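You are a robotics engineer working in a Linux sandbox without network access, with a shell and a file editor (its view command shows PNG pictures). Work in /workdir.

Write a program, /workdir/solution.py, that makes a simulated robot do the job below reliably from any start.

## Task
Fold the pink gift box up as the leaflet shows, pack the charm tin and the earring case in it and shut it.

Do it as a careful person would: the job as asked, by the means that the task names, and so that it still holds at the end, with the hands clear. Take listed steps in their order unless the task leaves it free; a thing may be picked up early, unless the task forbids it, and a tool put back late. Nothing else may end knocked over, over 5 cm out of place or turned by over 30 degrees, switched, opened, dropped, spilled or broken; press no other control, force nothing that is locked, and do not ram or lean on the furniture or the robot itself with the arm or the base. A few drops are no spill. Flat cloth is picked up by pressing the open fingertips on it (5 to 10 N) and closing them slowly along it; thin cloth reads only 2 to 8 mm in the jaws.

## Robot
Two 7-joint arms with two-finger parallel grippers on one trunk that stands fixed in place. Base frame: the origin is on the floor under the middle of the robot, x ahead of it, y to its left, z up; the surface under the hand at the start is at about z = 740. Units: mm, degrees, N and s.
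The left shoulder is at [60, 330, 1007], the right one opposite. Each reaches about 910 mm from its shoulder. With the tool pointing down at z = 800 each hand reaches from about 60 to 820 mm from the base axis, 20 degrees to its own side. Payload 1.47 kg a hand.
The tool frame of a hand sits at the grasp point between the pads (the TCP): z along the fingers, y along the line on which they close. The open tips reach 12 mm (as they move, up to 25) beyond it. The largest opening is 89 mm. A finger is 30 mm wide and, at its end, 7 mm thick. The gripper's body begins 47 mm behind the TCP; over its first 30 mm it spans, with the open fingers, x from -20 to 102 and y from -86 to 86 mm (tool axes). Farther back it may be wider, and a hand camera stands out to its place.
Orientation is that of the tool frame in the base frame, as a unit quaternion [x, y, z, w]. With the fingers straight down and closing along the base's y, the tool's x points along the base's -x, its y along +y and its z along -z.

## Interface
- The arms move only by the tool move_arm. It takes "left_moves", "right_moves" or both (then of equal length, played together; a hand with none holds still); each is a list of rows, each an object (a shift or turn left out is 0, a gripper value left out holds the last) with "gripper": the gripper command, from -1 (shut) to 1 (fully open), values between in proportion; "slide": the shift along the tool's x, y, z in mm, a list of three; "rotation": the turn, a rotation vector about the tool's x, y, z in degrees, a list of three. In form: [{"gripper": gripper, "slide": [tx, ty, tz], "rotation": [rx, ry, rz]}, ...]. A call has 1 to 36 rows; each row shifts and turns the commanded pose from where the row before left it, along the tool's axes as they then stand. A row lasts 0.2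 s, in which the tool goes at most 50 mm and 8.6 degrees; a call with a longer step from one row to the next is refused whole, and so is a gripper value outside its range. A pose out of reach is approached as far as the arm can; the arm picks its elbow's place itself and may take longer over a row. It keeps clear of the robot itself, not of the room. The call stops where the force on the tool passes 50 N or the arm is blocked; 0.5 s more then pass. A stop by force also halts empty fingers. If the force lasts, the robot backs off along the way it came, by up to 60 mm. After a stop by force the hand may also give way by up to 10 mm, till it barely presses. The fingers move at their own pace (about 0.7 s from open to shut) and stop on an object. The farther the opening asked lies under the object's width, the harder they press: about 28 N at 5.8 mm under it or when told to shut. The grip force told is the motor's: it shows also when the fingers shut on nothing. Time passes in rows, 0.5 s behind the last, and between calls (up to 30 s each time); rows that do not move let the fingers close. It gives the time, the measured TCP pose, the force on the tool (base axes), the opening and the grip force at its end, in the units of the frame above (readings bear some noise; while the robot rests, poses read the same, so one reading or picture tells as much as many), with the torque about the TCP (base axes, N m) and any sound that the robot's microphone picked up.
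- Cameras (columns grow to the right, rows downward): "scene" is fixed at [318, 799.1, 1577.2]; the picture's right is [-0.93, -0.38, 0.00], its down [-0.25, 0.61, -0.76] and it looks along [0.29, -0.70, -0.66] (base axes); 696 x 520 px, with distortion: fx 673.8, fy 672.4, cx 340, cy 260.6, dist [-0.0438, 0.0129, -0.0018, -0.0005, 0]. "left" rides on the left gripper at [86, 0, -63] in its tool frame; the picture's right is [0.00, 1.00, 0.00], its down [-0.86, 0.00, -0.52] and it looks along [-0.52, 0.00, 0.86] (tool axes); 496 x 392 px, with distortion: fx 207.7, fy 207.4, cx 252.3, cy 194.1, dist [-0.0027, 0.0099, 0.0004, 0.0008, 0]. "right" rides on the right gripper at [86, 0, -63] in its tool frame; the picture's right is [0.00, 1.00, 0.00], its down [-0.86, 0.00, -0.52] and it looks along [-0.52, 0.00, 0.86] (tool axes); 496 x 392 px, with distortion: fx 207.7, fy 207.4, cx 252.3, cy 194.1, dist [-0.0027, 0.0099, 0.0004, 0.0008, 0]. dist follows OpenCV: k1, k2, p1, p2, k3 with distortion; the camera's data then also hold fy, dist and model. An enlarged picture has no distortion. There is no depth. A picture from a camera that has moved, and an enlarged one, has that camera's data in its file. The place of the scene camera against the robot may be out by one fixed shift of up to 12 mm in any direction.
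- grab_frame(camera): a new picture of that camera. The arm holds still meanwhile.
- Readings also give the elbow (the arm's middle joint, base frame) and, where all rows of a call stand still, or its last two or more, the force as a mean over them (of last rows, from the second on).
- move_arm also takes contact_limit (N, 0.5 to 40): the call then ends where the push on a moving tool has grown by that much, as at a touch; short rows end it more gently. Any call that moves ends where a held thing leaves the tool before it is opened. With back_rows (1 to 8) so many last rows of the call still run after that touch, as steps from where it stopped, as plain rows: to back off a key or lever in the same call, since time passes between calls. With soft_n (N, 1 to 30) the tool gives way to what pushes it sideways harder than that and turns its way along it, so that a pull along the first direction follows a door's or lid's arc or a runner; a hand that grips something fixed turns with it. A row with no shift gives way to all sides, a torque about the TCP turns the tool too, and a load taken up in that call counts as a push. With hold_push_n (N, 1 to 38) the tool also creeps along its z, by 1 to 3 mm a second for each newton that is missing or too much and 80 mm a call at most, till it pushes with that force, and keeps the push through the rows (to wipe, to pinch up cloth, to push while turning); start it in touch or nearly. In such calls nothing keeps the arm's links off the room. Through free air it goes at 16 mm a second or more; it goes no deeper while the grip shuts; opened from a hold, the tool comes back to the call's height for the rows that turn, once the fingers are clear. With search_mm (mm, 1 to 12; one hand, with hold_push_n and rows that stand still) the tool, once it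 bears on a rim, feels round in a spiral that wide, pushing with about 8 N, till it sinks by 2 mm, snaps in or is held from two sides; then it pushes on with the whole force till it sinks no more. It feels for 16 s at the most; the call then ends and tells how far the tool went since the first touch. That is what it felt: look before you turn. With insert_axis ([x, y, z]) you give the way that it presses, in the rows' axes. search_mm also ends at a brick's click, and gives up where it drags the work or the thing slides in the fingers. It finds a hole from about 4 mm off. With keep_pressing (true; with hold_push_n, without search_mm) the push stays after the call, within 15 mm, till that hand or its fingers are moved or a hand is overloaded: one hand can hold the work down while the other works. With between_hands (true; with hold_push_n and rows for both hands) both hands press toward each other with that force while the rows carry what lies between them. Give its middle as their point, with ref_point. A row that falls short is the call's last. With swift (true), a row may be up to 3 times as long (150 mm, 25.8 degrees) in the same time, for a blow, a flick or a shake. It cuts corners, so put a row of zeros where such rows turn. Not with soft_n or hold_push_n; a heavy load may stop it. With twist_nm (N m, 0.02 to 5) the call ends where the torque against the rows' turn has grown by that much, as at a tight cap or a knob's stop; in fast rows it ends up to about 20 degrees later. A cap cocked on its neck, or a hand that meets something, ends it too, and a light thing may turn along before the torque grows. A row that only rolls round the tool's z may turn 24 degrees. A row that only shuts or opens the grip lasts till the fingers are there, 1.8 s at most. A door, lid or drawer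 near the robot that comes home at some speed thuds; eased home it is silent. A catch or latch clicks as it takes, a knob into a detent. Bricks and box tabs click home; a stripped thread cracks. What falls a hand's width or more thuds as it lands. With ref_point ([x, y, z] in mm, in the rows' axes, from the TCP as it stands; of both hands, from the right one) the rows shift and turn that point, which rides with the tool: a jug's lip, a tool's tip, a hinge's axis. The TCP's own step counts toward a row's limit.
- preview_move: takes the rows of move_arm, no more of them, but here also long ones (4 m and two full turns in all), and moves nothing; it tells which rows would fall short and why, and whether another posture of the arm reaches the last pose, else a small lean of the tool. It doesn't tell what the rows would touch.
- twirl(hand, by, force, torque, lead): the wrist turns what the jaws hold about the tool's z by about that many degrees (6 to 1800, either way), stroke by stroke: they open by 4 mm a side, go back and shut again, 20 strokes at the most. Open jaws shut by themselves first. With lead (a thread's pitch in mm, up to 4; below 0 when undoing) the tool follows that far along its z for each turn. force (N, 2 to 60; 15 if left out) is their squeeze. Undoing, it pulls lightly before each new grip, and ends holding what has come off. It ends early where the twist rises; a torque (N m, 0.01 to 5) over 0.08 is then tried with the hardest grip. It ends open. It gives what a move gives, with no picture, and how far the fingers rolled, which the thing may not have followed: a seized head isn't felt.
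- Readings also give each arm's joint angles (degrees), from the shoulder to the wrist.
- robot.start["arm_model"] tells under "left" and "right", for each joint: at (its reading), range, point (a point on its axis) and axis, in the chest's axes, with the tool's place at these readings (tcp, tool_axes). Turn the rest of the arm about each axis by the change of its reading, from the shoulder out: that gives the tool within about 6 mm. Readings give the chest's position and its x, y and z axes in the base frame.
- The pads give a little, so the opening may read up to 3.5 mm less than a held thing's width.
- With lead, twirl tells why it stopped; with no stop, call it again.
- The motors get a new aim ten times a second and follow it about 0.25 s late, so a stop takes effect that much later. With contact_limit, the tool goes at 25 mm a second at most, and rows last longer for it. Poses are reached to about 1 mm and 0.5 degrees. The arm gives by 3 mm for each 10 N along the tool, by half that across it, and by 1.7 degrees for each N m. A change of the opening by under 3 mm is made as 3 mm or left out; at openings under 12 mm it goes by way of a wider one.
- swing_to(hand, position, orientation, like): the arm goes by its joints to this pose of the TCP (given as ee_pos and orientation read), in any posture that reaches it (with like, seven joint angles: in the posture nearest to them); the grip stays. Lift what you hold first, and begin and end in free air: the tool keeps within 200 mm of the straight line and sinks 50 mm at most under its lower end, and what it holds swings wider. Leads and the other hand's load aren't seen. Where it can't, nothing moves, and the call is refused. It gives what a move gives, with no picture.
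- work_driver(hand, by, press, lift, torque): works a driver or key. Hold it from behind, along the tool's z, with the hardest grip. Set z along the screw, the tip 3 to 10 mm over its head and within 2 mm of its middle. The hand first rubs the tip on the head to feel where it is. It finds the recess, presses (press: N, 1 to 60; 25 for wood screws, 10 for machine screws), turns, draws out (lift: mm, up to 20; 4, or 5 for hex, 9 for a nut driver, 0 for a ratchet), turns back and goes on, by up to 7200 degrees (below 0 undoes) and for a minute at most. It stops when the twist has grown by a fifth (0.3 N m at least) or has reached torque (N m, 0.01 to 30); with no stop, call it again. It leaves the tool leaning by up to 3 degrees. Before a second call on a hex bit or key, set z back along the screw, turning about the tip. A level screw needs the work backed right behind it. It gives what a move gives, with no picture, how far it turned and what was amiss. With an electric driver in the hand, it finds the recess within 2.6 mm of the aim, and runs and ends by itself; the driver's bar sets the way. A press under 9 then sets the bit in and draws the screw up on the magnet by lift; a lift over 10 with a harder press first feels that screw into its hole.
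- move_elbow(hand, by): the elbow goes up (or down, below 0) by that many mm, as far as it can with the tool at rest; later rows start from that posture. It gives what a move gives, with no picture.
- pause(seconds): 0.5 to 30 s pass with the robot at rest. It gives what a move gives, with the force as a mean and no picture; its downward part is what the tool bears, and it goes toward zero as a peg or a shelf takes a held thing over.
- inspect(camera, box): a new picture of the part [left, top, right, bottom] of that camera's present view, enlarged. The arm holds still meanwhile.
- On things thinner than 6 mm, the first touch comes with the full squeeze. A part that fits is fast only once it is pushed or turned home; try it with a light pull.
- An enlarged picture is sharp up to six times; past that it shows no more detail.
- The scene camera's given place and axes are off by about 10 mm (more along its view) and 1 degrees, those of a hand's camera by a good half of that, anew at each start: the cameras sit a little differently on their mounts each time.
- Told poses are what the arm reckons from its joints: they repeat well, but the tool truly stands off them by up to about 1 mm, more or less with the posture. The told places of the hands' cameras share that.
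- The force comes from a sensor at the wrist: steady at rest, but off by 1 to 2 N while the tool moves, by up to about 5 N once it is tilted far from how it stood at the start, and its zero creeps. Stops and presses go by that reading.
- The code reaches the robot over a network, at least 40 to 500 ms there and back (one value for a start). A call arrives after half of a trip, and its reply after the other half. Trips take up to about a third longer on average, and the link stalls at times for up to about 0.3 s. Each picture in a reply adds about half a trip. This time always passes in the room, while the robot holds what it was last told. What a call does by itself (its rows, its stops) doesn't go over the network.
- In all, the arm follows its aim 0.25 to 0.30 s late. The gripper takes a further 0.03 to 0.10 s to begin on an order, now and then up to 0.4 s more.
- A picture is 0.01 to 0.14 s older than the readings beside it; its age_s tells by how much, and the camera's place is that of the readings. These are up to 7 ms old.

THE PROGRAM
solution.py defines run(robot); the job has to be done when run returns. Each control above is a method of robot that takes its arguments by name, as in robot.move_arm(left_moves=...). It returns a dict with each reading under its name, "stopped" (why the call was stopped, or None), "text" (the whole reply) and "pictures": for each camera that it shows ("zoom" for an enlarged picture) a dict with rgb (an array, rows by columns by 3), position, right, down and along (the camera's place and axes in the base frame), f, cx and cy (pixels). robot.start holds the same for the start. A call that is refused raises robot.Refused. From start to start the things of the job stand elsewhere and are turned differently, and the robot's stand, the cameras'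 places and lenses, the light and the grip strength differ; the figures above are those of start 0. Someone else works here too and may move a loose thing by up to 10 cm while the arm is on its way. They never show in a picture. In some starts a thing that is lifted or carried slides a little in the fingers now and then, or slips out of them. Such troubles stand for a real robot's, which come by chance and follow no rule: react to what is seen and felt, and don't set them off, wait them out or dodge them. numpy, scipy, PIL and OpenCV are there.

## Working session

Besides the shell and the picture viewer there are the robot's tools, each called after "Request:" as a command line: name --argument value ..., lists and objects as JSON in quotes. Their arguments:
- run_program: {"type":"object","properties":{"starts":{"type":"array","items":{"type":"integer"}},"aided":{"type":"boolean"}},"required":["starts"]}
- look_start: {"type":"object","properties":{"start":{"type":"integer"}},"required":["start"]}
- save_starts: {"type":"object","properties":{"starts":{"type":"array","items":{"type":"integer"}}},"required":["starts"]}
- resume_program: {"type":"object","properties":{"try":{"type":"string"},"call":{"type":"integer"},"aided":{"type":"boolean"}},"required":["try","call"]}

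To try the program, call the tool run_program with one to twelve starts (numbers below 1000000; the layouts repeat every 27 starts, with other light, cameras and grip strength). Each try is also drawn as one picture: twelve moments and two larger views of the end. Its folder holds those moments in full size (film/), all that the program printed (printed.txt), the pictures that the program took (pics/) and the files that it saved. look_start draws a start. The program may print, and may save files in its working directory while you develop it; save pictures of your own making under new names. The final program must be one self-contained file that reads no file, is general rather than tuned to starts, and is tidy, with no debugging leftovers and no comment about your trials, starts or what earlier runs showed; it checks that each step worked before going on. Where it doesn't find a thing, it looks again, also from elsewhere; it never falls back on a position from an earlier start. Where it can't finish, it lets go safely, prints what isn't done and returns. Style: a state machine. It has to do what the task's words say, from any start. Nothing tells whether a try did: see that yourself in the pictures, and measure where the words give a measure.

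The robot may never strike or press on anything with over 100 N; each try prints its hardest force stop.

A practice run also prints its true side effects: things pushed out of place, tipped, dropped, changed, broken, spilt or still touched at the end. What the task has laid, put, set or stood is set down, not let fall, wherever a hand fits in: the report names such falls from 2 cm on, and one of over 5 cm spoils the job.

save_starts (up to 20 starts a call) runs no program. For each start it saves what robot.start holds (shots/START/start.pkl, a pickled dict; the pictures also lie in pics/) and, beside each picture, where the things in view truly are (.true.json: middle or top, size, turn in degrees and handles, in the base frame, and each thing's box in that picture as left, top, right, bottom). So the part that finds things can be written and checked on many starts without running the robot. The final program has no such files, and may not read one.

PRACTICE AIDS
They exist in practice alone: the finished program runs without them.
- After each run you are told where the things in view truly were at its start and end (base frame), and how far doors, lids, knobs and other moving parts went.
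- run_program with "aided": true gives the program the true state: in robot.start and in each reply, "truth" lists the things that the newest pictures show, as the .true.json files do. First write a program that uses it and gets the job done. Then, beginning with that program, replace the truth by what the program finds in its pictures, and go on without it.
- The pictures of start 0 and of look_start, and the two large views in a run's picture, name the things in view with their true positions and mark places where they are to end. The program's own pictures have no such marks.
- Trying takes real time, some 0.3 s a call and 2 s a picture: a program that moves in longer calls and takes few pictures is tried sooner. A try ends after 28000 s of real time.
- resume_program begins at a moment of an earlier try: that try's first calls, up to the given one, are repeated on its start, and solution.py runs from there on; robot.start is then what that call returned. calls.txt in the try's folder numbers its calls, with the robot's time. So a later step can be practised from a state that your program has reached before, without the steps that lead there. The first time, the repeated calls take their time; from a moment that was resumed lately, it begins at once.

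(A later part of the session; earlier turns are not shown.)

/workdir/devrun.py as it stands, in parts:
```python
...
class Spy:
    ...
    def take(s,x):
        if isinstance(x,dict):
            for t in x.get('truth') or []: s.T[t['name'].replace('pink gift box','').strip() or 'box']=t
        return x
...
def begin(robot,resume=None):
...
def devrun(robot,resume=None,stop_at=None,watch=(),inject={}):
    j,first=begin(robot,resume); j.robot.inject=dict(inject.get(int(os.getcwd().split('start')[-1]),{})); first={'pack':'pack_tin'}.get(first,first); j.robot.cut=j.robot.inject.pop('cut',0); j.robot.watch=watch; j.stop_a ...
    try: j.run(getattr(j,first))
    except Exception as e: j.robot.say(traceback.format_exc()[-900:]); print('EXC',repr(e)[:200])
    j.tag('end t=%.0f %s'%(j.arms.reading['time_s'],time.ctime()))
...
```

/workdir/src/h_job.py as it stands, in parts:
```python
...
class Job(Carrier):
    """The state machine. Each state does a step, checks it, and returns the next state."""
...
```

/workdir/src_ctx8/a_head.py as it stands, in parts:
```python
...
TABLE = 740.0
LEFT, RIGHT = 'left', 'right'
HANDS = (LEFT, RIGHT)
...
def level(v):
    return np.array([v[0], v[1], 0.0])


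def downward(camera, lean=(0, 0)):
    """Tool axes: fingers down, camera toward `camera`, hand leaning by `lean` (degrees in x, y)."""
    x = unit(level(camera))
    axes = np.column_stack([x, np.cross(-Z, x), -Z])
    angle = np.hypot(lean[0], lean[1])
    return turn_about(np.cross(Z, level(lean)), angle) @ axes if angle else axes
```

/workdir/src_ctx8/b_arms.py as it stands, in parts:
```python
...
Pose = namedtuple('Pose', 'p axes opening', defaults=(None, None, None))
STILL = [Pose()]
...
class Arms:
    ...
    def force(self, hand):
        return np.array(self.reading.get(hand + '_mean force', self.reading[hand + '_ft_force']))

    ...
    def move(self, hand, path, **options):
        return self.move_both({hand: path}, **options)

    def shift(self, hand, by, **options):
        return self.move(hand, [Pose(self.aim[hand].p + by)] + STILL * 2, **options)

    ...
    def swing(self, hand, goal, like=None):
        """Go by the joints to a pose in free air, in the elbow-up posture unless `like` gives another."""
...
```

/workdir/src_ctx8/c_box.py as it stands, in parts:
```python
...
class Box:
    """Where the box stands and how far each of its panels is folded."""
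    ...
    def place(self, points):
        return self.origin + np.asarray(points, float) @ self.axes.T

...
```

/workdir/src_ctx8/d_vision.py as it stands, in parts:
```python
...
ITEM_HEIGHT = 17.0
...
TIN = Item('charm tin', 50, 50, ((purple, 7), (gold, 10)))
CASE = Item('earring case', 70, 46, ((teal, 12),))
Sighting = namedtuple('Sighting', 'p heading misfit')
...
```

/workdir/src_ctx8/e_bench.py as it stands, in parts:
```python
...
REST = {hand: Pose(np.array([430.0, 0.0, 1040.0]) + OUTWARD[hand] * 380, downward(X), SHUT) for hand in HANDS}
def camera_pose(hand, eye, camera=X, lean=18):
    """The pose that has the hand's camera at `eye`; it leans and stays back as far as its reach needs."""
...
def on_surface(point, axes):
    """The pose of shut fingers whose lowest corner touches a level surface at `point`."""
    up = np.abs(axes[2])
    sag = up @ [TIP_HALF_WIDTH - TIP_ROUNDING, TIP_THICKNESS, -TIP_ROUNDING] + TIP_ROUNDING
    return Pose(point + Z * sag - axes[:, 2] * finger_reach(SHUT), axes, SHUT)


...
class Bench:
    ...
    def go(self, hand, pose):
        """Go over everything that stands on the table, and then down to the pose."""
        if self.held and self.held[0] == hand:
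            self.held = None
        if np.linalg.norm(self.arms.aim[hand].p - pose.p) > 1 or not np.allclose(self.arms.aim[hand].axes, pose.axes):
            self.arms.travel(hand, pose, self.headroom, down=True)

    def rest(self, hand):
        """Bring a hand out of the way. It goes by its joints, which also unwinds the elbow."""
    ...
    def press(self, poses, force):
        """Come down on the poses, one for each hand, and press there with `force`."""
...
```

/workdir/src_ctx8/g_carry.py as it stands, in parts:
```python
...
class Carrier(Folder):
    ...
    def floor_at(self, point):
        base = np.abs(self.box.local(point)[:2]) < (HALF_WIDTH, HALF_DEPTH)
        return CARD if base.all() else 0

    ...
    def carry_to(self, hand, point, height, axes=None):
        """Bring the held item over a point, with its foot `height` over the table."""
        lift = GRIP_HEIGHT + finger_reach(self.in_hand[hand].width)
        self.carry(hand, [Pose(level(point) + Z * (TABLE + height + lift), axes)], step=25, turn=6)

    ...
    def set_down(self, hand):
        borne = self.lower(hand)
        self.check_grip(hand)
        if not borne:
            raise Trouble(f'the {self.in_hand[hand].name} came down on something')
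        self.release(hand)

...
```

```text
truly, at the end (base frame, mm): pink gift box inside top [504.0, -24.0, 743.0], turned -1.0 degrees; pink gift box wall top middle [503.0, -89.0, 793.0], turned to 88.6 degrees (shut 90.0, open 0.0); pink gift box front wall middle [503.0, -92.0, 767.0], turned to 89.4 degrees (shut 90.0, open 0.0); pink gift box inner wall middle [503.0, -85.0, 768.0], turned to 90.6 degrees (shut 90.0, open 0.0); pink gift box lid flap middle [503.0, -81.0, 769.0], turned to 86.3 degrees (shut 90.0, open 0.0); pink gift box back wall middle [504.0, 42.0, 767.0], turned to 87.6 degrees (shut 90.0, open 0.0); pink gift box lid middle [504.0, -18.0, 791.0], turned to 93.5 degrees (shut 90.0, open 0.0); pink gift box left side middle [422.0, -25.0, 767.0], turned to 89.4 degrees (shut 90.0, open 0.0); pink gift box left lid wing middle [427.0, -20.0, 772.0], turned to 90.1 degrees (shut 90.0, open 0.0)
truly, parts that move: pink gift box right front ear turns from 90 (shut) to 0 (open) degrees: -0 at the start, -2.2 to 152.5 on the way, 89.6 at the end; pink gift box right side turns from 90 (shut) to 0 (open) degrees: -0 at the start, -0 to 135.5 on the way, 89.4 at the end; pink gift box front wall turns from 90 (shut) to 0 (open) degrees: -0 at the start, -0 to 90.5 on the way, 89.4 at the end; pink gift box wall top turns from 90 (shut) to 0 (open) degrees: -0 at the start, -0 to 90.6 on the way, 88.6 at the end; pink gift box left side turns from 90 (shut) to 0 (open) degrees: -0 at the start, -0 to 134.9 on the way, 89.4 at the end; pink gift box left front ear turns from 90 (shut) to 0 (open) degrees: -0 at the start, -1.3 to 152.9 on the way, 89.6 at the end; pink gift box inner wall turns from 90 (shut) to 0 (open) degrees: -0 at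 the start, -0 to 110.7 on the way, 90.6 at the end; pink gift box right back ear turns from 90 (shut) to 0 (open) degrees: 0 at the start, -2.1 to 172 on the way, 89.5 at the end

start 274: the program ran to its end; ended at 789 s after 313 calls; force stops 0; side effects: none; picture: runs/071_start274/film.png
truly, at the start (base frame, mm): pink gift box middle [585.0, -58.0, 741.0], turned -126.0 degrees; charm tin middle [488.0, 204.0, 748.0], turned 125.0 degrees; pink gift box inside top [586.0, -59.0, 743.0], turned -126.0 degrees; earring case middle [591.0, -318.0, 748.0], turned -138.0 degrees; pink gift box left front ear middle [574.0, 83.0, 741.0], turned to -0.0 degrees (shut 90.0, open 0.0); pink gift box inner wall middle [464.0, 30.0, 741.0], turned to -0.0 degrees (shut 90.0, open 0.0); pink gift box wall top middle [487.0, 14.0, 741.0], turned to -0.0 degrees (shut 90.0, open 0.0); pink gift box front wall middle [511.0, -4.0, 741.0], turned to -0.0 degrees (shut 90.0, open 0.0); pink gift box left side middle [648.0, 28.0, 741.0], turned to -0.0 degrees (shut 90.0, open 0.0); pink gift box right front ear middle [447.0, -90.0, 741.0], turned to -0.0 degrees (shut 90.0, open 0.0); pink gift box right side middle [522.0, -145.0, 741.0], turned to -0.0 degrees (shut 90.0, open 0.0); pink gift box right back ear middle [596.0, -199.0, 741.0], turned to 0.0 degrees (shut 90.0, open 0.0); pink gift box left back ear middle [722.0, -26.0, 741.0], turned to 0.0 degrees (shut 90.0, open 0.0); pink gift box back wall middle [660.0, -113.0, 741.0], turned to -0.0 degrees (shut 90.0, open 0.0); pink gift box right lid wing middle [675.0, -243.0, 741.0], turned to 0.0 degrees (shut 90.0, open 0.0)
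truly, at the end (base frame, mm): pink gift box inside top [502.0, -24.0, 743.0], turned 0.0 degrees; pink gift box wall top middle [502.0, -89.0, 793.0], turned to 89.5 degrees (shut 90.0, open 0.0); pink gift box front wall middle [502.0, -93.0, 767.0], turned to 89.4 degrees (shut 90.0, open 0.0); pink gift box inner wall middle [502.0, -86.0, 767.0], turned to 89.7 degrees (shut 90.0, open 0.0); pink gift box lid flap middle [502.0, -81.0, 770.0], turned to 86.8 degrees (shut 90.0, open 0.0); capsule sign middle [690.0, 610.0, 788.0], turned -90.0 degrees; pink gift box back wall middle [502.0, 42.0, 767.0], turned to 87.6 degrees (shut 90.0, open 0.0); pink gift box lid middle [502.0, -19.0, 792.0], turned to 92.9 degrees (shut 90.0, open 0.0); pink gift box left side middle [420.0, -26.0, 767.0], turned to 89.3 degrees (shut 90.0, open 0.0)
truly, parts that move: pink gift box left front ear turns from 90 (shut) to 0 (open) degrees: -0 at the start, -1.4 to 152.5 on the way, 89.6 at the end; pink gift box inner wall turns from 90 (shut) to 0 (open) degrees: -0 at the start, -0 to 111.3 on the way, 89.7 at the end; pink gift box wall top turns from 90 (shut) to 0 (open) degrees: -0 at the start, -0 to 91.8 on the way, 89.5 at the end; pink gift box front wall turns from 90 (shut) to 0 (open) degrees: -0 at the start, -0 to 90.5 on the way, 89.4 at the end; pink gift box left side turns from 90 (shut) to 0 (open) degrees: -0 at the start, -0 to 135 on the way, 89.3 at the end; pink gift box right front ear turns from 90 (shut) to 0 (open) degrees: -0 at the start, -1.5 to 149.9 on the way, 89.6 at the end; pink gift box right side turns from 90 (shut) to 0 (open) degrees: -0 at the start, -0 to 135.1 on the way, 89.3 at the end; pink gift box right back ear turns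 from 90 (shut) to 0 (open) degrees: 0 at the start, -1.5 to 172 on the way, 89.5 at the end

start 275: the program ran to its end; ended at 897 s after 368 calls; force stops 0; side effects: none; picture: runs/071_start275/film.png
truly, at the start (base frame, mm): pink gift box middle [500.0, -112.0, 741.0], turned -72.0 degrees; charm tin middle [533.0, 123.0, 748.0], turned -159.0 degrees; pink gift box inside top [502.0, -111.0, 743.0], turned -72.0 degrees; earring case middle [409.0, -347.0, 748.0], turned 99.0 degrees; pink gift box left side middle [467.0, -10.0, 741.0], turned to -0.0 degrees (shut 90.0, open 0.0); pink gift box left back ear middle [555.0, 18.0, 741.0], turned to 0.0 degrees (shut 90.0, open 0.0); pink gift box left front ear middle [379.0, -38.0, 741.0], turned to -0.0 degrees (shut 90.0, open 0.0); pink gift box right front ear middle [445.0, -242.0, 741.0], turned to -0.0 degrees (shut 90.0, open 0.0); pink gift box left lid wing middle [644.0, 35.0, 741.0], turned to 0.0 degrees (shut 90.0, open 0.0); pink gift box back wall middle [588.0, -84.0, 741.0], turned to -0.0 degrees (shut 90.0, open 0.0); pink gift box front wall middle [412.0, -140.0, 741.0], turned to -0.0 degrees (shut 90.0, open 0.0); pink gift box wall top middle [385.0, -149.0, 741.0], turned to -0.0 degrees (shut 90.0, open 0.0); pink gift box right side middle [533.0, -214.0, 741.0], turned to -0.0 degrees (shut 90.0, open 0.0); pink gift box inner wall middle [358.0, -158.0, 741.0], turned to -0.0 degrees (shut 90.0, open 0.0); pink gift box lid middle [671.0, -57.0, 741.0], turned to -0.0 degrees (shut 90.0, open 0.0); pink gift box right back ear middle [620.0, -186.0, 741.0], turned to 0.0 degrees (shut 90.0, open 0.0)
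truly, at the end (base frame, mm): pink gift box wall top middle [512.0, -52.0, 792.0], turned to 93.2 degrees (shut 90.0, open 0.0); pink gift box back wall middle [542.0, 76.0, 767.0], turned to 87.1 degrees (shut 90.0, open 0.0); pink gift box front wall middle [512.0, -55.0, 767.0], turned to 89.5 degrees (shut 90.0, open 0.0); pink gift box lid flap middle [514.0, -44.0, 782.0], turned to 90.6 degrees (shut 90.0, open 0.0); pink gift box left lid wing middle [452.0, 30.0, 779.0], turned to 90.0 degrees (shut 90.0, open 0.0); pink gift box left side middle [448.0, 28.0, 767.0], turned to 90.7 degrees (shut 90.0, open 0.0); pink gift box lid middle [529.0, 17.0, 798.0], turned to 88.0 degrees (shut 90.0, open 0.0)
truly, parts that move: pink gift box left side turns from 90 (shut) to 0 (open) degrees: -0 at the start, -0.1 to 135.7 on the way, 90.7 at the end; pink gift box left back ear turns from 90 (shut) to 0 (open) degrees: 0 at the start, -2.4 to 172 on the way, 89.5 at the end; pink gift box left front ear turns from 90 (shut) to 0 (open) degrees: -0 at the start, -2.4 to 152.3 on the way, 89.6 at the end; pink gift box right front ear turns from 90 (shut) to 0 (open) degrees: -0 at the start, -3.8 to 149.6 on the way, 89.6 at the end; pink gift box left lid wing turns from 90 (shut) to 0 (open) degrees: 0 at the start, 0 to 172 on the way, 90 at the end; pink gift box back wall turns from 90 (shut) to 0 (open) degrees: -0 at the start, -0.7 to 90.5 on the way, 87.1 at the end; pink gift box front wall turns from 90 (shut) to 0 (open) degrees: -0 at the start, -0 to 90.5 on the way, 89.5 at the end; pink gift box wall top turns from 90 (shut) to 0 (open) degrees: -0 at the start, -0 to 97.6 on the way, 93.2 at the end
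Trouble in packing the earring case: the earring case is not in the fingers
Trouble in packing the earring case: the earring case is not in the fingers
Trouble in shutting the lid: the lid does not go down
Trouble in shutting the lid: the lid does not go down
Trouble in shutting the lid: the lid does not go down
Trouble in shutting the lid: the lid does not go down
Not done: shutting the lid

start 276: the program ran to its end; ended at 692 s after 311 calls; force stops 0; side effects: none; picture: runs/071_start276/film.png
truly, at the start (base frame, mm): pink gift box middle [555.0, 91.0, 741.0], turned -121.0 degrees; charm tin middle [621.0, 329.0, 748.0], turned 15.0 degrees; pink gift box inside top [557.0, 90.0, 743.0], turned -121.0 degrees; earring case middle [485.0, -233.0, 748.0], turned -120.0 degrees; pink gift box left front ear middle [531.0, 231.0, 741.0], turned to -0.0 degrees (shut 90.0, open 0.0); pink gift box inner wall middle [427.0, 168.0, 741.0], turned to -0.0 degrees (shut 90.0, open 0.0); pink gift box wall top middle [451.0, 153.0, 741.0], turned to -0.0 degrees (shut 90.0, open 0.0); pink gift box front wall middle [476.0, 139.0, 741.0], turned to -0.0 degrees (shut 90.0, open 0.0); pink gift box left side middle [610.0, 183.0, 741.0], turned to -0.0 degrees (shut 90.0, open 0.0); pink gift box right front ear middle [421.0, 47.0, 741.0], turned to -0.0 degrees (shut 90.0, open 0.0); pink gift box right side middle [500.0, -1.0, 741.0], turned to -0.0 degrees (shut 90.0, open 0.0); pink gift box right back ear middle [579.0, -48.0, 741.0], turned to 0.0 degrees (shut 90.0, open 0.0); pink gift box left back ear middle [689.0, 136.0, 741.0], turned to 0.0 degrees (shut 90.0, open 0.0); pink gift box back wall middle [634.0, 44.0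, 741.0], turned to -0.0 degrees (shut 90.0, open 0.0); pink gift box right lid wing middle [663.0, -85.0, 741.0], turned to 0.0 degrees (shut 90.0, open 0.0); pink gift box lid middle [709.0, -1.0, 741.0], turned to -0.0 degrees (shut 90.0, open 0.0)
truly, at the end (base frame, mm): pink gift box inside top [503.0, -27.0, 743.0], turned 0.0 degrees; pink gift box wall top middle [503.0, -92.0, 793.0], turned to 89.4 degrees (shut 90.0, open 0.0); pink gift box front wall middle [503.0, -95.0, 767.0], turned to 89.4 degrees (shut 90.0, open 0.0); pink gift box inner wall middle [503.0, -88.0, 767.0], turned to 89.8 degrees (shut 90.0, open 0.0); pink gift box lid flap middle [503.0, -84.0, 770.0], turned to 87.6 degrees (shut 90.0, open 0.0); pink gift box lid middle [503.0, -22.0, 792.0], turned to 92.3 degrees (shut 90.0, open 0.0); pink gift box back wall middle [503.0, 39.0, 767.0], turned to 88.4 degrees (shut 90.0, open 0.0); pink gift box left lid wing middle [427.0, -24.0, 773.0], turned to 90.6 degrees (shut 90.0, open 0.0); pink gift box left side middle [422.0, -28.0, 767.0], turned to 89.3 degrees (shut 90.0, open 0.0)
truly, parts that move: pink gift box left front ear turns from 90 (shut) to 0 (open) degrees: -0 at the start, -2.5 to 152 on the way, 89.6 at the end; pink gift box inner wall turns from 90 (shut) to 0 (open) degrees: -0 at the start, -0 to 110.5 on the way, 89.8 at the end; pink gift box wall top turns from 90 (shut) to 0 (open) degrees: -0 at the start, -0 to 91.8 on the way, 89.4 at the end; pink gift box front wall turns from 90 (shut) to 0 (open) degrees: -0 at the start, -0 to 90.5 on the way, 89.4 at the end; pink gift box left side turns from 90 (shut) to 0 (open) degrees: -0 at the start, -0 to 135.7 on the way, 89.3 at the end; pink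 gift box right front ear turns from 90 (shut) to 0 (open) degrees: -0 at the start, -2.2 to 150.4 on the way, 89.6 at the end; pink gift box right side turns from 90 (shut) to 0 (open) degrees: -0 at the start, -0.1 to 135.5 on the way, 89.3 at the end; pink gift box right back ear turns from 90 (shut) to 0 (open) degrees: 0 at the start, -2.2 to 171.6 on the way, 89.5 at the end

start 278: the program ran to its end; ended at 729 s after 313 calls; force stops 0; side effects: none; picture: runs/071_start278/film.png
truly, at the start (base frame, mm): pink gift box middle [541.0, 51.0, 741.0], turned -48.0 degrees; charm tin middle [441.0, 264.0, 748.0], turned 12.0 degrees; pink gift box inside top [543.0, 52.0, 743.0], turned -48.0 degrees; earring case middle [473.0, -270.0, 748.0], turned 0.0 degrees; pink gift box left lid wing middle [614.0, 243.0, 741.0], turned to 0.0 degrees (shut 90.0, open 0.0); pink gift box lid middle [675.0, 170.0, 741.0], turned to -0.0 degrees (shut 90.0, open 0.0); pink gift box left back ear middle [539.0, 192.0, 741.0], turned to 0.0 degrees (shut 90.0, open 0.0); pink gift box lid flap middle [737.0, 224.0, 741.0], turned to 0.0 degrees (shut 90.0, open 0.0); pink gift box back wall middle [610.0, 112.0, 741.0], turned to -0.0 degrees (shut 90.0, open 0.0); pink gift box right lid wing middle [741.0, 100.0, 741.0], turned to 0.0 degrees (shut 90.0, open 0.0); pink gift box left side middle [470.0, 131.0, 741.0], turned to -0.0 degrees (shut 90.0, open 0.0); pink gift box inner wall middle [429.0, -49.0, 741.0], turned to -0.0 degrees (shut 90.0, open 0.0); pink gift box right front ear middle [543.0, -91.0, 741.0], turned to -0.0 degrees (shut 90.0, open 0.0); pink gift box wall top middle [451.0, -30.0, 741.0], turned to -0.0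 degrees (shut 90.0, open 0.0); pink gift box right back ear middle [681.0, 31.0, 741.0], turned to 0.0 degrees (shut 90.0, open 0.0); pink gift box front wall middle [472.0, -11.0, 741.0], turned to -0.0 degrees (shut 90.0, open 0.0)
truly, at the end (base frame, mm): pink gift box inside top [505.0, -26.0, 743.0], turned 0.0 degrees; pink gift box wall top middle [505.0, -91.0, 792.0], turned to 91.1 degrees (shut 90.0, open 0.0); pink gift box front wall middle [505.0, -94.0, 767.0], turned to 89.4 degrees (shut 90.0, open 0.0); pink gift box inner wall middle [505.0, -87.0, 767.0], turned to 88.1 degrees (shut 90.0, open 0.0); pink gift box lid flap middle [505.0, -82.0, 771.0], turned to 86.8 degrees (shut 90.0, open 0.0); pink gift box back wall middle [504.0, 40.0, 767.0], turned to 87.5 degrees (shut 90.0, open 0.0); pink gift box lid middle [505.0, -20.0, 792.0], turned to 92.9 degrees (shut 90.0, open 0.0); pink gift box left lid wing middle [428.0, -23.0, 773.0], turned to 90.0 degrees (shut 90.0, open 0.0); pink gift box left side middle [423.0, -28.0, 767.0], turned to 89.3 degrees (shut 90.0, open 0.0)
truly, parts that move: pink gift box left lid wing turns from 90 (shut) to 0 (open) degrees: 0 at the start, 0 to 172 on the way, 90 at the end; pink gift box lid turns from 90 (shut) to 0 (open) degrees: -0 at the start, -0.1 to 92.9 on the way, 92.9 at the end; pink gift box left back ear turns from 90 (shut) to 0 (open) degrees: 0 at the start, -0.3 to 172 on the way, 89.4 at the end; pink gift box lid flap turns from 90 (shut) to 0 (open) degrees: 0 at the start, 0 to 120.7 on the way, 86.8 at the end; pink gift box back wall turns from 90 (shut) to 0 (open) degrees: -0 at the start, -0.6 to 90.5 on the way, 87.5 at the end; pink gift box right lid wing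 turns from 90 (shut) to 0 (open) degrees: 0 at the start, 0 to 172 on the way, 90.1 at the end; pink gift box left side turns from 90 (shut) to 0 (open) degrees: -0 at the start, -0.1 to 134.3 on the way, 89.3 at the end; pink gift box inner wall turns from 90 (shut) to 0 (open) degrees: -0 at the start, -0 to 109.9 on the way, 88.1 at the end

start 285: the program ran to its end; ended at 755 s after 317 calls; force stops 0; side effects: none; picture: runs/071_start285/film.png
truly, at the start (base frame, mm): pink gift box middle [503.0, 45.0, 741.0], turned -117.0 degrees; charm tin middle [514.0, 266.0, 748.0], turned -28.0 degrees; pink gift box inside top [505.0, 45.0, 743.0], turned -117.0 degrees; earring case middle [449.0, -184.0, 748.0], turned -95.0 degrees; pink gift box left front ear middle [469.0, 183.0, 741.0], turned to -0.0 degrees (shut 90.0, open 0.0); pink gift box left side middle [552.0, 141.0, 741.0], turned to -0.0 degrees (shut 90.0, open 0.0); pink gift box wall top middle [395.0, 100.0, 741.0], turned to -0.0 degrees (shut 90.0, open 0.0); pink gift box inner wall middle [370.0, 113.0, 741.0], turned to -0.0 degrees (shut 90.0, open 0.0); pink gift box front wall middle [421.0, 87.0, 741.0], turned to -0.0 degrees (shut 90.0, open 0.0); pink gift box right side middle [455.0, -50.0, 741.0], turned to -0.0 degrees (shut 90.0, open 0.0); pink gift box right back ear middle [537.0, -91.0, 741.0], turned to 0.0 degrees (shut 90.0, open 0.0); pink gift box left back ear middle [634.0, 100.0, 741.0], turned to 0.0 degrees (shut 90.0, open 0.0); pink gift box right front ear middle [373.0, -8.0, 741.0], turned to -0.0 degrees (shut 90.0, open 0.0); pink gift box back wall middle [586.0, 4.0, 741.0], turned to -0.0 degrees (shut 90.0, open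 0.0); pink gift box right lid wing middle [623.0, -122.0, 741.0], turned to 0.0 degrees (shut 90.0, open 0.0); pink gift box lid middle [663.0, -35.0, 741.0], turned to -0.0 degrees (shut 90.0, open 0.0)
truly, at the end (base frame, mm): pink gift box inside top [503.0, -24.0, 743.0], turned 0.0 degrees; pink gift box wall top middle [503.0, -89.0, 793.0], turned to 89.6 degrees (shut 90.0, open 0.0); pink gift box left front ear middle [450.0, -89.0, 767.0], turned to 89.6 degrees (shut 90.0, open 0.0); pink gift box front wall middle [503.0, -92.0, 767.0], turned to 89.4 degrees (shut 90.0, open 0.0); pink gift box inner wall middle [503.0, -85.0, 767.0], turned to 89.6 degrees (shut 90.0, open 0.0); pink gift box lid flap middle [503.0, -81.0, 770.0], turned to 86.5 degrees (shut 90.0, open 0.0); pink gift box back wall middle [504.0, 42.0, 767.0], turned to 87.6 degrees (shut 90.0, open 0.0); pink gift box lid middle [503.0, -18.0, 792.0], turned to 93.2 degrees (shut 90.0, open 0.0); pink gift box left side middle [421.0, -25.0, 767.0], turned to 89.4 degrees (shut 90.0, open 0.0); pink gift box left lid wing middle [426.0, -21.0, 773.0], turned to 90.7 degrees (shut 90.0, open 0.0)
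truly, parts that move: pink gift box left front ear turns from 90 (shut) to 0 (open) degrees: -0 at the start, -2 to 153.8 on the way, 89.6 at the end; pink gift box left side turns from 90 (shut) to 0 (open) degrees: -0 at the start, -0 to 135.4 on the way, 89.4 at the end; pink gift box wall top turns from 90 (shut) to 0 (open) degrees: -0 at the start, -0 to 91.6 on the way, 89.6 at the end; pink gift box inner wall turns from 90 (shut) to 0 (open) degrees: -0 at the start, -0 to 111.1 on the way, 89.6 at the end; pink gift box front wall turns from 90 (shut) to 0 (open) degrees: -0 at the start, -0 to 90.5 on the way, 89.4 at the end; pink gift box right side turns from 90 (shut) to 0 (open) degrees: -0 at the start, -0.1 to 136.2 on the way, 89.4 at the end; pink gift box right back ear turns from 90 (shut) to 0 (open) degrees: 0 at the start, -3.3 to 172 on the way, 89.5 at the end; pink gift box left back ear turns from 90 (shut) to 0 (open) degrees: 0 at the start, -2 to 172 on the way, 89.5 at the end

start 291: the program ran to its end; ended at 704 s after 291 calls; force stops 0; side effects: none; picture: runs/071_start291/film.png
truly, at the start (base frame, mm): pink gift box middle [529.0, 27.0, 741.0], turned -97.0 degrees; charm tin middle [531.0, 275.0, 748.0], turned 51.0 degrees; pink gift box inside top [531.0, 27.0, 743.0], turned -97.0 degrees; earring case middle [484.0, -339.0, 748.0], turned -147.0 degrees; pink gift box right back ear middle [607.0, -91.0, 741.0], turned to 0.0 degrees (shut 90.0, open 0.0); pink gift box right side middle [516.0, -80.0, 741.0], turned to -0.0 degrees (shut 90.0, open 0.0); pink gift box right lid wing middle [698.0, -91.0, 741.0], turned to 0.0 degrees (shut 90.0, open 0.0); pink gift box left front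 ear middle [451.0, 144.0, 741.0], turned to -0.0 degrees (shut 90.0, open 0.0); pink gift box left side middle [543.0, 133.0, 741.0], turned to -0.0 degrees (shut 90.0, open 0.0); pink gift box wall top middle [409.0, 42.0, 741.0], turned to -0.0 degrees (shut 90.0, open 0.0); pink gift box front wall middle [438.0, 38.0, 741.0], turned to -0.0 degrees (shut 90.0, open 0.0); pink gift box inner wall middle [381.0, 45.0, 741.0], turned to -0.0 degrees (shut 90.0, open 0.0); pink gift box right front ear middle [424.0, -68.0, 741.0], turned to -0.0 degrees (shut 90.0, open 0.0); pink gift box left back ear middle [634.0, 121.0, 741.0], turned to 0.0 degrees (shut 90.0, open 0.0); pink gift box back wall middle [621.0, 15.0, 741.0], turned to -0.0 degrees (shut 90.0, open 0.0); pink gift box lid middle [707.0, 4.0, 741.0], turned to -0.0 degrees (shut 90.0, open 0.0)
truly, at the end (base frame, mm): pink gift box inside top [505.0, -28.0, 743.0], turned 0.0 degrees; pink gift box wall top middle [504.0, -93.0, 793.0], turned to 89.1 degrees (shut 90.0, open 0.0); pink gift box front wall middle [504.0, -96.0, 767.0], turned to 89.4 degrees (shut 90.0, open 0.0); pink gift box inner wall middle [504.0, -89.0, 767.0], turned to 90.1 degrees (shut 90.0, open 0.0); pink gift box lid flap middle [505.0, -84.0, 770.0], turned to 86.7 degrees (shut 90.0, open 0.0); pink gift box lid middle [505.0, -22.0, 792.0], turned to 93.0 degrees (shut 90.0, open 0.0); pink gift box back wall middle [505.0, 38.0, 767.0], turned to 87.6 degrees (shut 90.0, open 0.0); pink gift box left lid wing middle [428.0, -25.0, 773.0], turned to 90.5 degrees (shut 90.0, open 0.0); pink gift box left side middle [423.0, -29.0, 767.0], turned to 89.4 degrees (shut 90.0, open 0.0)
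truly, parts that move: pink gift box right back ear turns from 90 (shut) to 0 (open) degrees: 0 at the start, -1.7 to 172 on the way, 89.5 at the end; pink gift box right side turns from 90 (shut) to 0 (open) degrees: -0 at the start, -0 to 135.2 on the way, 89.4 at the end; pink gift box right lid wing turns from 90 (shut) to 0 (open) degrees: 0 at the start, 0 to 172 on the way, 90.4 at the end; pink gift box left front ear turns from 90 (shut) to 0 (open) degrees: -0 at the start, -2.7 to 151 on the way, 89.6 at the end; pink gift box left side turns from 90 (shut) to 0 (open) degrees: -0 at the start, -0 to 135.8 on the way, 89.4 at the end; pink gift box wall top turns from 90 (shut) to 0 (open) degrees: -0 at the start, -0 to 91.3 on the way, 89.1 at the end; pink gift box front wall turns from 90 (shut) to 0 (open) degrees: -0 at the start, -0 to 90.5 on the way, 89.4 at the end; pink gift box inner wall turns from 90 (shut) to 0 (open) degrees: -0 at the start, -0 to 110.7 on the way, 90.1 at the end

start 292: the program ran to its end; ended at 743 s after 316 calls; force stops 0; side effects: none; picture: runs/071_start292/film.png
truly, at the start (base frame, mm): pink gift box middle [579.0, 7.0, 741.0], turned -118.0 degrees; charm tin middle [659.0, 333.0, 748.0], turned 169.0 degrees; pink gift box inside top [581.0, 6.0, 743.0], turned -118.0 degrees; earring case middle [596.0, -252.0, 748.0], turned 14.0 degrees; pink gift box right back ear middle [611.0, -131.0, 741.0], turned to 0.0 degrees (shut 90.0, open 0.0); pink gift box right side middle [530.0, -88.0, 741.0], turned to -0.0 degrees (shut 90.0, open 0.0); pink gift box right lid wing middle [696.0, -163.0, 741.0], turned to 0.0 degrees (shut 90.0, open 0.0); pink gift box right front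 ear middle [448.0, -45.0, 741.0], turned to -0.0 degrees (shut 90.0, open 0.0); pink gift box left front ear middle [547.0, 144.0, 741.0], turned to -0.0 degrees (shut 90.0, open 0.0); pink gift box back wall middle [661.0, -36.0, 741.0], turned to -0.0 degrees (shut 90.0, open 0.0); pink gift box inner wall middle [447.0, 76.0, 741.0], turned to -0.0 degrees (shut 90.0, open 0.0); pink gift box wall top middle [472.0, 63.0, 741.0], turned to -0.0 degrees (shut 90.0, open 0.0); pink gift box lid middle [738.0, -76.0, 741.0], turned to -0.0 degrees (shut 90.0, open 0.0); pink gift box front wall middle [498.0, 49.0, 741.0], turned to -0.0 degrees (shut 90.0, open 0.0); pink gift box left side middle [629.0, 102.0, 741.0], turned to -0.0 degrees (shut 90.0, open 0.0); pink gift box lid flap middle [811.0, -115.0, 741.0], turned to 0.0 degrees (shut 90.0, open 0.0)
truly, at the end (base frame, mm): pink gift box inside top [520.0, -25.0, 743.0], turned 0.0 degrees; pink gift box wall top middle [520.0, -90.0, 792.0], turned to 90.7 degrees (shut 90.0, open 0.0); pink gift box front wall middle [520.0, -94.0, 767.0], turned to 89.4 degrees (shut 90.0, open 0.0); pink gift box inner wall middle [520.0, -87.0, 767.0], turned to 88.5 degrees (shut 90.0, open 0.0); pink gift box lid flap middle [520.0, -82.0, 771.0], turned to 86.9 degrees (shut 90.0, open 0.0); pink gift box back wall middle [519.0, 41.0, 767.0], turned to 87.5 degrees (shut 90.0, open 0.0); pink gift box left lid wing middle [443.0, -23.0, 773.0], turned to 90.4 degrees (shut 90.0, open 0.0); pink gift box left side middle [438.0, -27.0, 767.0], turned to 89.3 degrees (shut 90.0, open 0.0); pink gift box lid middle [520.0, -20.0, 792.0], turned to 92.8 degrees (shut 90.0, open 0.0)
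truly, parts that move: pink gift box right back ear turns from 90 (shut) to 0 (open) degrees: 0 at the start, -2 to 172 on the way, 89.4 at the end; pink gift box right side turns from 90 (shut) to 0 (open) degrees: -0 at the start, -0 to 135.4 on the way, 89.3 at the end; pink gift box right lid wing turns from 90 (shut) to 0 (open) degrees: 0 at the start, 0 to 172 on the way, 90.5 at the end; pink gift box right front ear turns from 90 (shut) to 0 (open) degrees: -0 at the start, -2 to 154.5 on the way, 89.6 at the end; pink gift box left front ear turns from 90 (shut) to 0 (open) degrees: -0 at the start, -1.4 to 154.1 on the way, 89.6 at the end; pink gift box back wall turns from 90 (shut) to 0 (open) degrees: -0 at the start, -0.6 to 90.5 on the way, 87.5 at the end; pink gift box inner wall turns from 90 (shut) to 0 (open) degrees: -0 at the start, -0 to 110.6 on the way, 88.5 at the end; pink gift box wall top turns from 90 (shut) to 0 (open) degrees: -0 at the start, -0 to 95.3 on the way, 90.7 at the end

start 293: the program ran to its end; ended at 802 s after 306 calls; force stops 0; side effects: none; picture: runs/071_start293/film.png
truly, at the start (base frame, mm): pink gift box middle [552.0, 80.0, 741.0], turned -93.0 degrees; charm tin middle [572.0, 283.0, 748.0], turned 99.0 degrees; pink gift box inside top [553.0, 80.0, 743.0], turned -93.0 degrees; earring case middle [590.0, -128.0, 748.0], turned -31.0 degrees; pink gift box right side middle [547.0, -27.0, 741.0], turned to -0.0 degrees (shut 90.0, open 0.0); pink gift box right back ear middle [638.0, -32.0, 741.0], turned to 0.0 degrees (shut 90.0, open 0.0); pink gift box left front ear middle [465.0, 191.0, 741.0], turned to -0.0 degrees (shut 90.0, open 0.0); pink gift box right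 front ear middle [454.0, -23.0, 741.0], turned to -0.0 degrees (shut 90.0, open 0.0); pink gift box inner wall middle [402.0, 87.0, 741.0], turned to -0.0 degrees (shut 90.0, open 0.0); pink gift box right lid wing middle [729.0, -25.0, 741.0], turned to 0.0 degrees (shut 90.0, open 0.0); pink gift box wall top middle [431.0, 85.0, 741.0], turned to -0.0 degrees (shut 90.0, open 0.0); pink gift box front wall middle [460.0, 84.0, 741.0], turned to -0.0 degrees (shut 90.0, open 0.0); pink gift box left side middle [557.0, 187.0, 741.0], turned to -0.0 degrees (shut 90.0, open 0.0); pink gift box back wall middle [644.0, 75.0, 741.0], turned to -0.0 degrees (shut 90.0, open 0.0); pink gift box left back ear middle [649.0, 182.0, 741.0], turned to 0.0 degrees (shut 90.0, open 0.0); pink gift box lid middle [731.0, 71.0, 741.0], turned to -0.0 degrees (shut 90.0, open 0.0)
truly, at the end (base frame, mm): pink gift box inside top [506.0, -25.0, 743.0], turned 0.0 degrees; pink gift box wall top middle [506.0, -90.0, 792.0], turned to 91.7 degrees (shut 90.0, open 0.0); pink gift box front wall middle [506.0, -94.0, 767.0], turned to 89.4 degrees (shut 90.0, open 0.0); pink gift box inner wall middle [506.0, -87.0, 767.0], turned to 87.5 degrees (shut 90.0, open 0.0); pink gift box lid flap middle [506.0, -82.0, 770.0], turned to 86.5 degrees (shut 90.0, open 0.0); pink gift box back wall middle [505.0, 41.0, 767.0], turned to 87.6 degrees (shut 90.0, open 0.0); pink gift box lid middle [506.0, -20.0, 792.0], turned to 93.3 degrees (shut 90.0, open 0.0); pink gift box left side middle [424.0, -27.0, 767.0], turned to 90.4 degrees (shut 90.0, open 0.0)
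truly, parts that move: pink gift box right side turns from 90 (shut) to 0 (open) degrees: -0 at the start, -0.1 to 135.1 on the way, 90.4 at the end; pink gift box right back ear turns from 90 (shut) to 0 (open) degrees: 0 at the start, -1.5 to 172 on the way, 89.5 at the end; pink gift box left front ear turns from 90 (shut) to 0 (open) degrees: -0 at the start, -1.2 to 152.2 on the way, 89.6 at the end; pink gift box right front ear turns from 90 (shut) to 0 (open) degrees: -0 at the start, -1.6 to 152.7 on the way, 89.6 at the end; pink gift box inner wall turns from 90 (shut) to 0 (open) degrees: -0 at the start, -0 to 109.8 on the way, 87.5 at the end; pink gift box right lid wing turns from 90 (shut) to 0 (open) degrees: 0 at the start, 0 to 172 on the way, 91.3 at the end; pink gift box wall top turns from 90 (shut) to 0 (open) degrees: -0 at the start, -0 to 97.3 on the way, 91.7 at the end; pink gift box front wall turns from 90 (shut) to 0 (open) degrees: -0 at the start, -0 to 90.5 on the way, 89.4 at the end
```

```bash
cd /workdir; cmp solution.py final_071.py; ls runs/071_start275/pics | grep png | tail -32 | tr '\n' ' '; cat runs/071_start275/printed.txt; tail -95 runs/071_start275/calls.txt | awk '{printf "%s:%s:%s ", $1,$2,substr($4,1,4)}'; cat mont.py
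```

```text
175_right.png 210_right.png 217_right.png 229_right.png 236_left.png 247_left.png 251_right.png 259_right.png 265_left.png 275_left.png 281_left.png 291_left.png 296_left.png 304_left.png 310_left.png 312_left.png 317_right.png 324_right.png 330_left.png 334_right.png 337_right.png 348_left.png 352_right.png 355_right.png 362_right.png 368_right.png 370_right.png 377_left.png 391_left.png 399_left.png 406_left.png 414_left.png Trouble in packing the earring case: the earring case is not in the fingers
Trouble in packing the earring case: the earring case is not in the fingers
Trouble in shutting the lid: the lid does not go down
Trouble in shutting the lid: the lid does not go down
Trouble in shutting the lid: the lid does not go down
Trouble in shutting the lid: the lid does not go down
Not done: shutting the lid
274:685.0:move 275:686.2:move 276:689.0:move 277:690.6:move 278:690.9:grab 279:692.7:move 280:694.9:move 281:696.9:move 282:698.9:swin 283:701.9:move 284:702.3:grab 285:704.5:move 286:706.4:swin 287:709.4:move 288:709.7:grab 289:712.7:move 290:713.0:grab 291:714.5:move 292:716.5:move 293:722.7:move 294:724.0:move 295:725.6:move 296:727.8:move 297:730.1:move 298:732.1:move 299:734.6:swin 300:737.7:move 301:738.0:grab 302:743.8:move 303:745.5:swin 304:749.1:move 305:749.4:grab 306:752.4:move 307:752.7:grab 308:754.1:move 309:756.2:move 310:758.0:move 311:759.2:move 312:760.6:move 313:762.3:move 314:762.6:grab 315:765.0:move 316:767.9:move 317:770.2:move 318:771.9:move 319:774.1:move 320:774.4:grab 321:777.4:move 322:777.7:grab 323:780.9:move 324:785.7:move 325:789.4:move 326:791.8:move 327:793.6:move 328:793.9:grab 329:798.5:move 330:802.5:move 331:807.0:move 332:810.4:move 333:812.4:move 334:814.3:move 335:815.3:move 336:816.5:move 337:819.7:move 338:821.1:move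 339:823.6:move 340:827.0:swin 341:830.0:move 342:830.3:grab 343:834.1:move 344:837.2:move 345:839.4:move 346:841.6:move 347:843.8:swin 348:846.7:move 349:847.0:grab 350:851.1:move 351:854.2:move 352:856.5:move 353:858.7:move 354:861.5:swin 355:865.1:move 356:865.4:grab 357:869.6:move 358:872.7:move 359:874.9:move 360:877.2:move 361:879.2:swin 362:882.0:move 363:882.3:grab 364:886.5:move 365:889.5:move 366:891.7:move 367:894.0:move 368:896.8:swin import sys
from PIL import Image
out,cols,*fs=sys.argv[1:]; cols=int(cols); ims=[Image.open(f).convert('RGB') for f in fs]
w=max(i.width for i in ims);h=max(i.height for i in ims)
c=Image.new('RGB',(w*cols,h*((len(ims)+cols-1)//cols)))
for k,i in enumerate(ims): c.paste(i,(k%cols*w,k//cols*h))
if c.width>1600: c=c.resize((1600,c.height*1600//c.width))
c.save('my/'+out+'.png')
```

View /workdir/runs/071_start275/film.png

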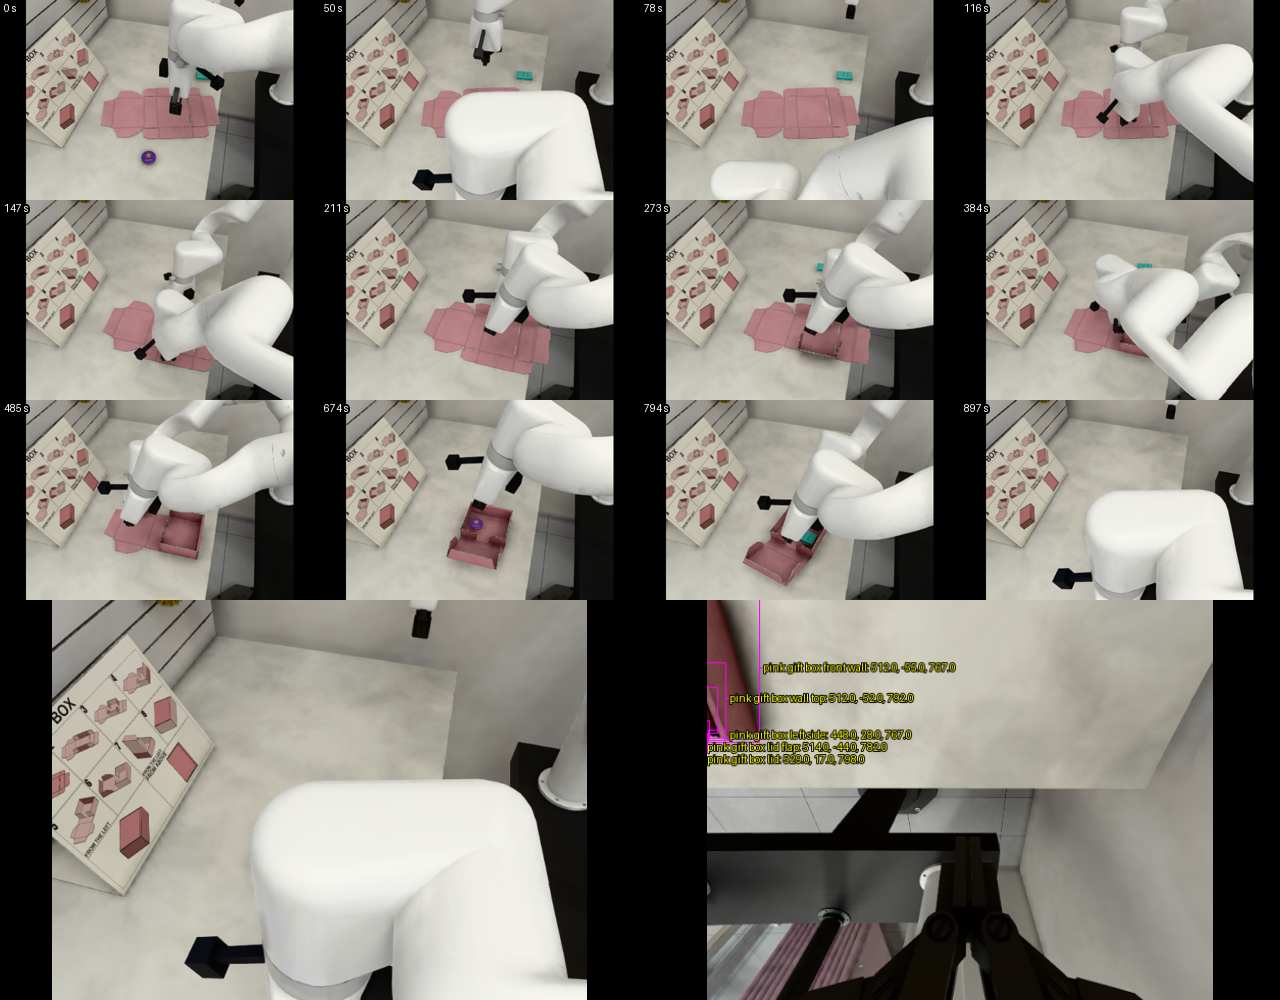

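```bash
cd /workdir; P=runs/071_start275/pics; python mont.py m275 4 $P/312_left.png $P/324_right.png $P/330_left.png $P/334_right.png $P/337_right.png $P/348_left.png $P/352_right.png $P/355_right.png $P/362_right.png $P/368_right.png $P/370_right.png $P/377_left.png $P/391_left.png $P/399_left.png $P/406_left.png $P/414_left.png
```

```text
(no output)
```

View /workdir/my/m275.png

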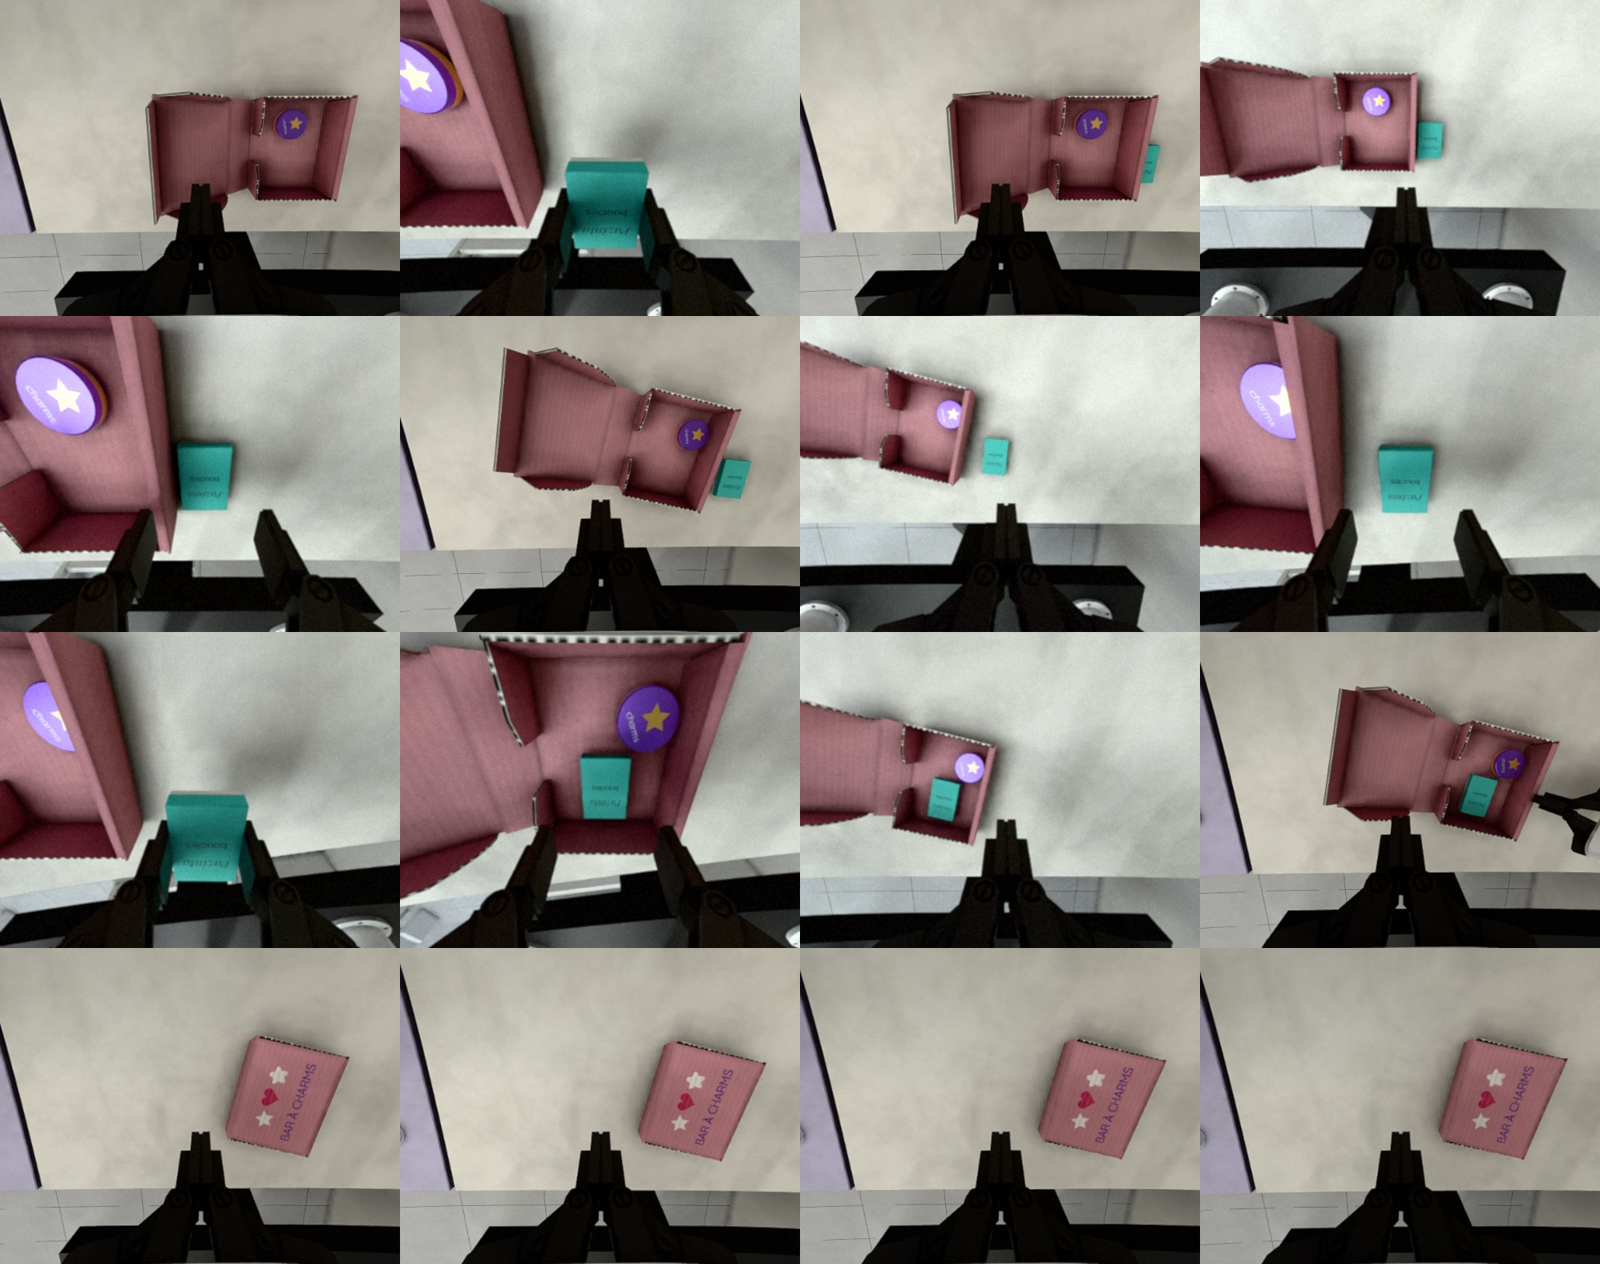

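```bash
cd /workdir; cat > solution.py <<'E'
exec(open('/workdir/devrun.py').read())
def run(robot):
    j,_=begin(robot); a=j.arms; spy=j.robot
    for h in HANDS: a.swing(h,REST[h])
    T=spy.T; b=T['box']; j.box=Box(b['centre'][0],b['centre'][1],b['yaw'])
    def where(h,item):
        j.go(h,camera_pose(h,level(T[item.name]['centre'])+(40,0,TABLE+340))); spy.grab_frame(camera=h)
        return np.array(T[item.name]['centre']),np.array(T['box']['centre']),T[item.name]['yaw']
    def drag(h,item,by,force,step):
        p,b0,y0=where(h,item); top=level(p)+Z*(TABLE+j.floor_at(p)+ITEM_HEIGHT)
        Job.press(j,{h:on_surface(top,downward(X))},force); f0=a.force(h)
        a.move(h,[Pose(a.aim[h].p+by)]+STILL*2,step=step); f1=a.force(h)
        a.shift(h,Z*40,step=15)
        q,b1,y1=where(h,item)
        print(item.name[:5],'floor',j.floor_at(p),'F',force,'by',by,'item',q-p,y1-y0,'box',b1-b0,f0,f1)
    for h,item in((LEFT,TIN),(RIGHT,CASE)):
        for by,force in((Y*30,4),(-Y*30,7),(X*30,4),(-X*30,4)): drag(h,item,by,force,5.5)
        p,_,yaw=where(h,item); j.seen[item]=Sighting(level(p)+Z*TABLE,yaw+90,0)
        Job.take(j,h,item); j.carry_to(h,a.aim[h].p,14); j.carry_to(h,j.box.place((0,0,0)),14); Job.set_down(j,h)
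        T[item.name]['centre']=list(j.box.place((0,0,10)))
        for by,force in((Y*30,3),(-Y*30,6),(X*30,3),(-X*30,3)): drag(h,item,by,force,5.5)
        if item is TIN: drag(h,item,j.box.axes@Y*120,4,5.5)
        j.rest(h)
E
```

```text
(no output)
```

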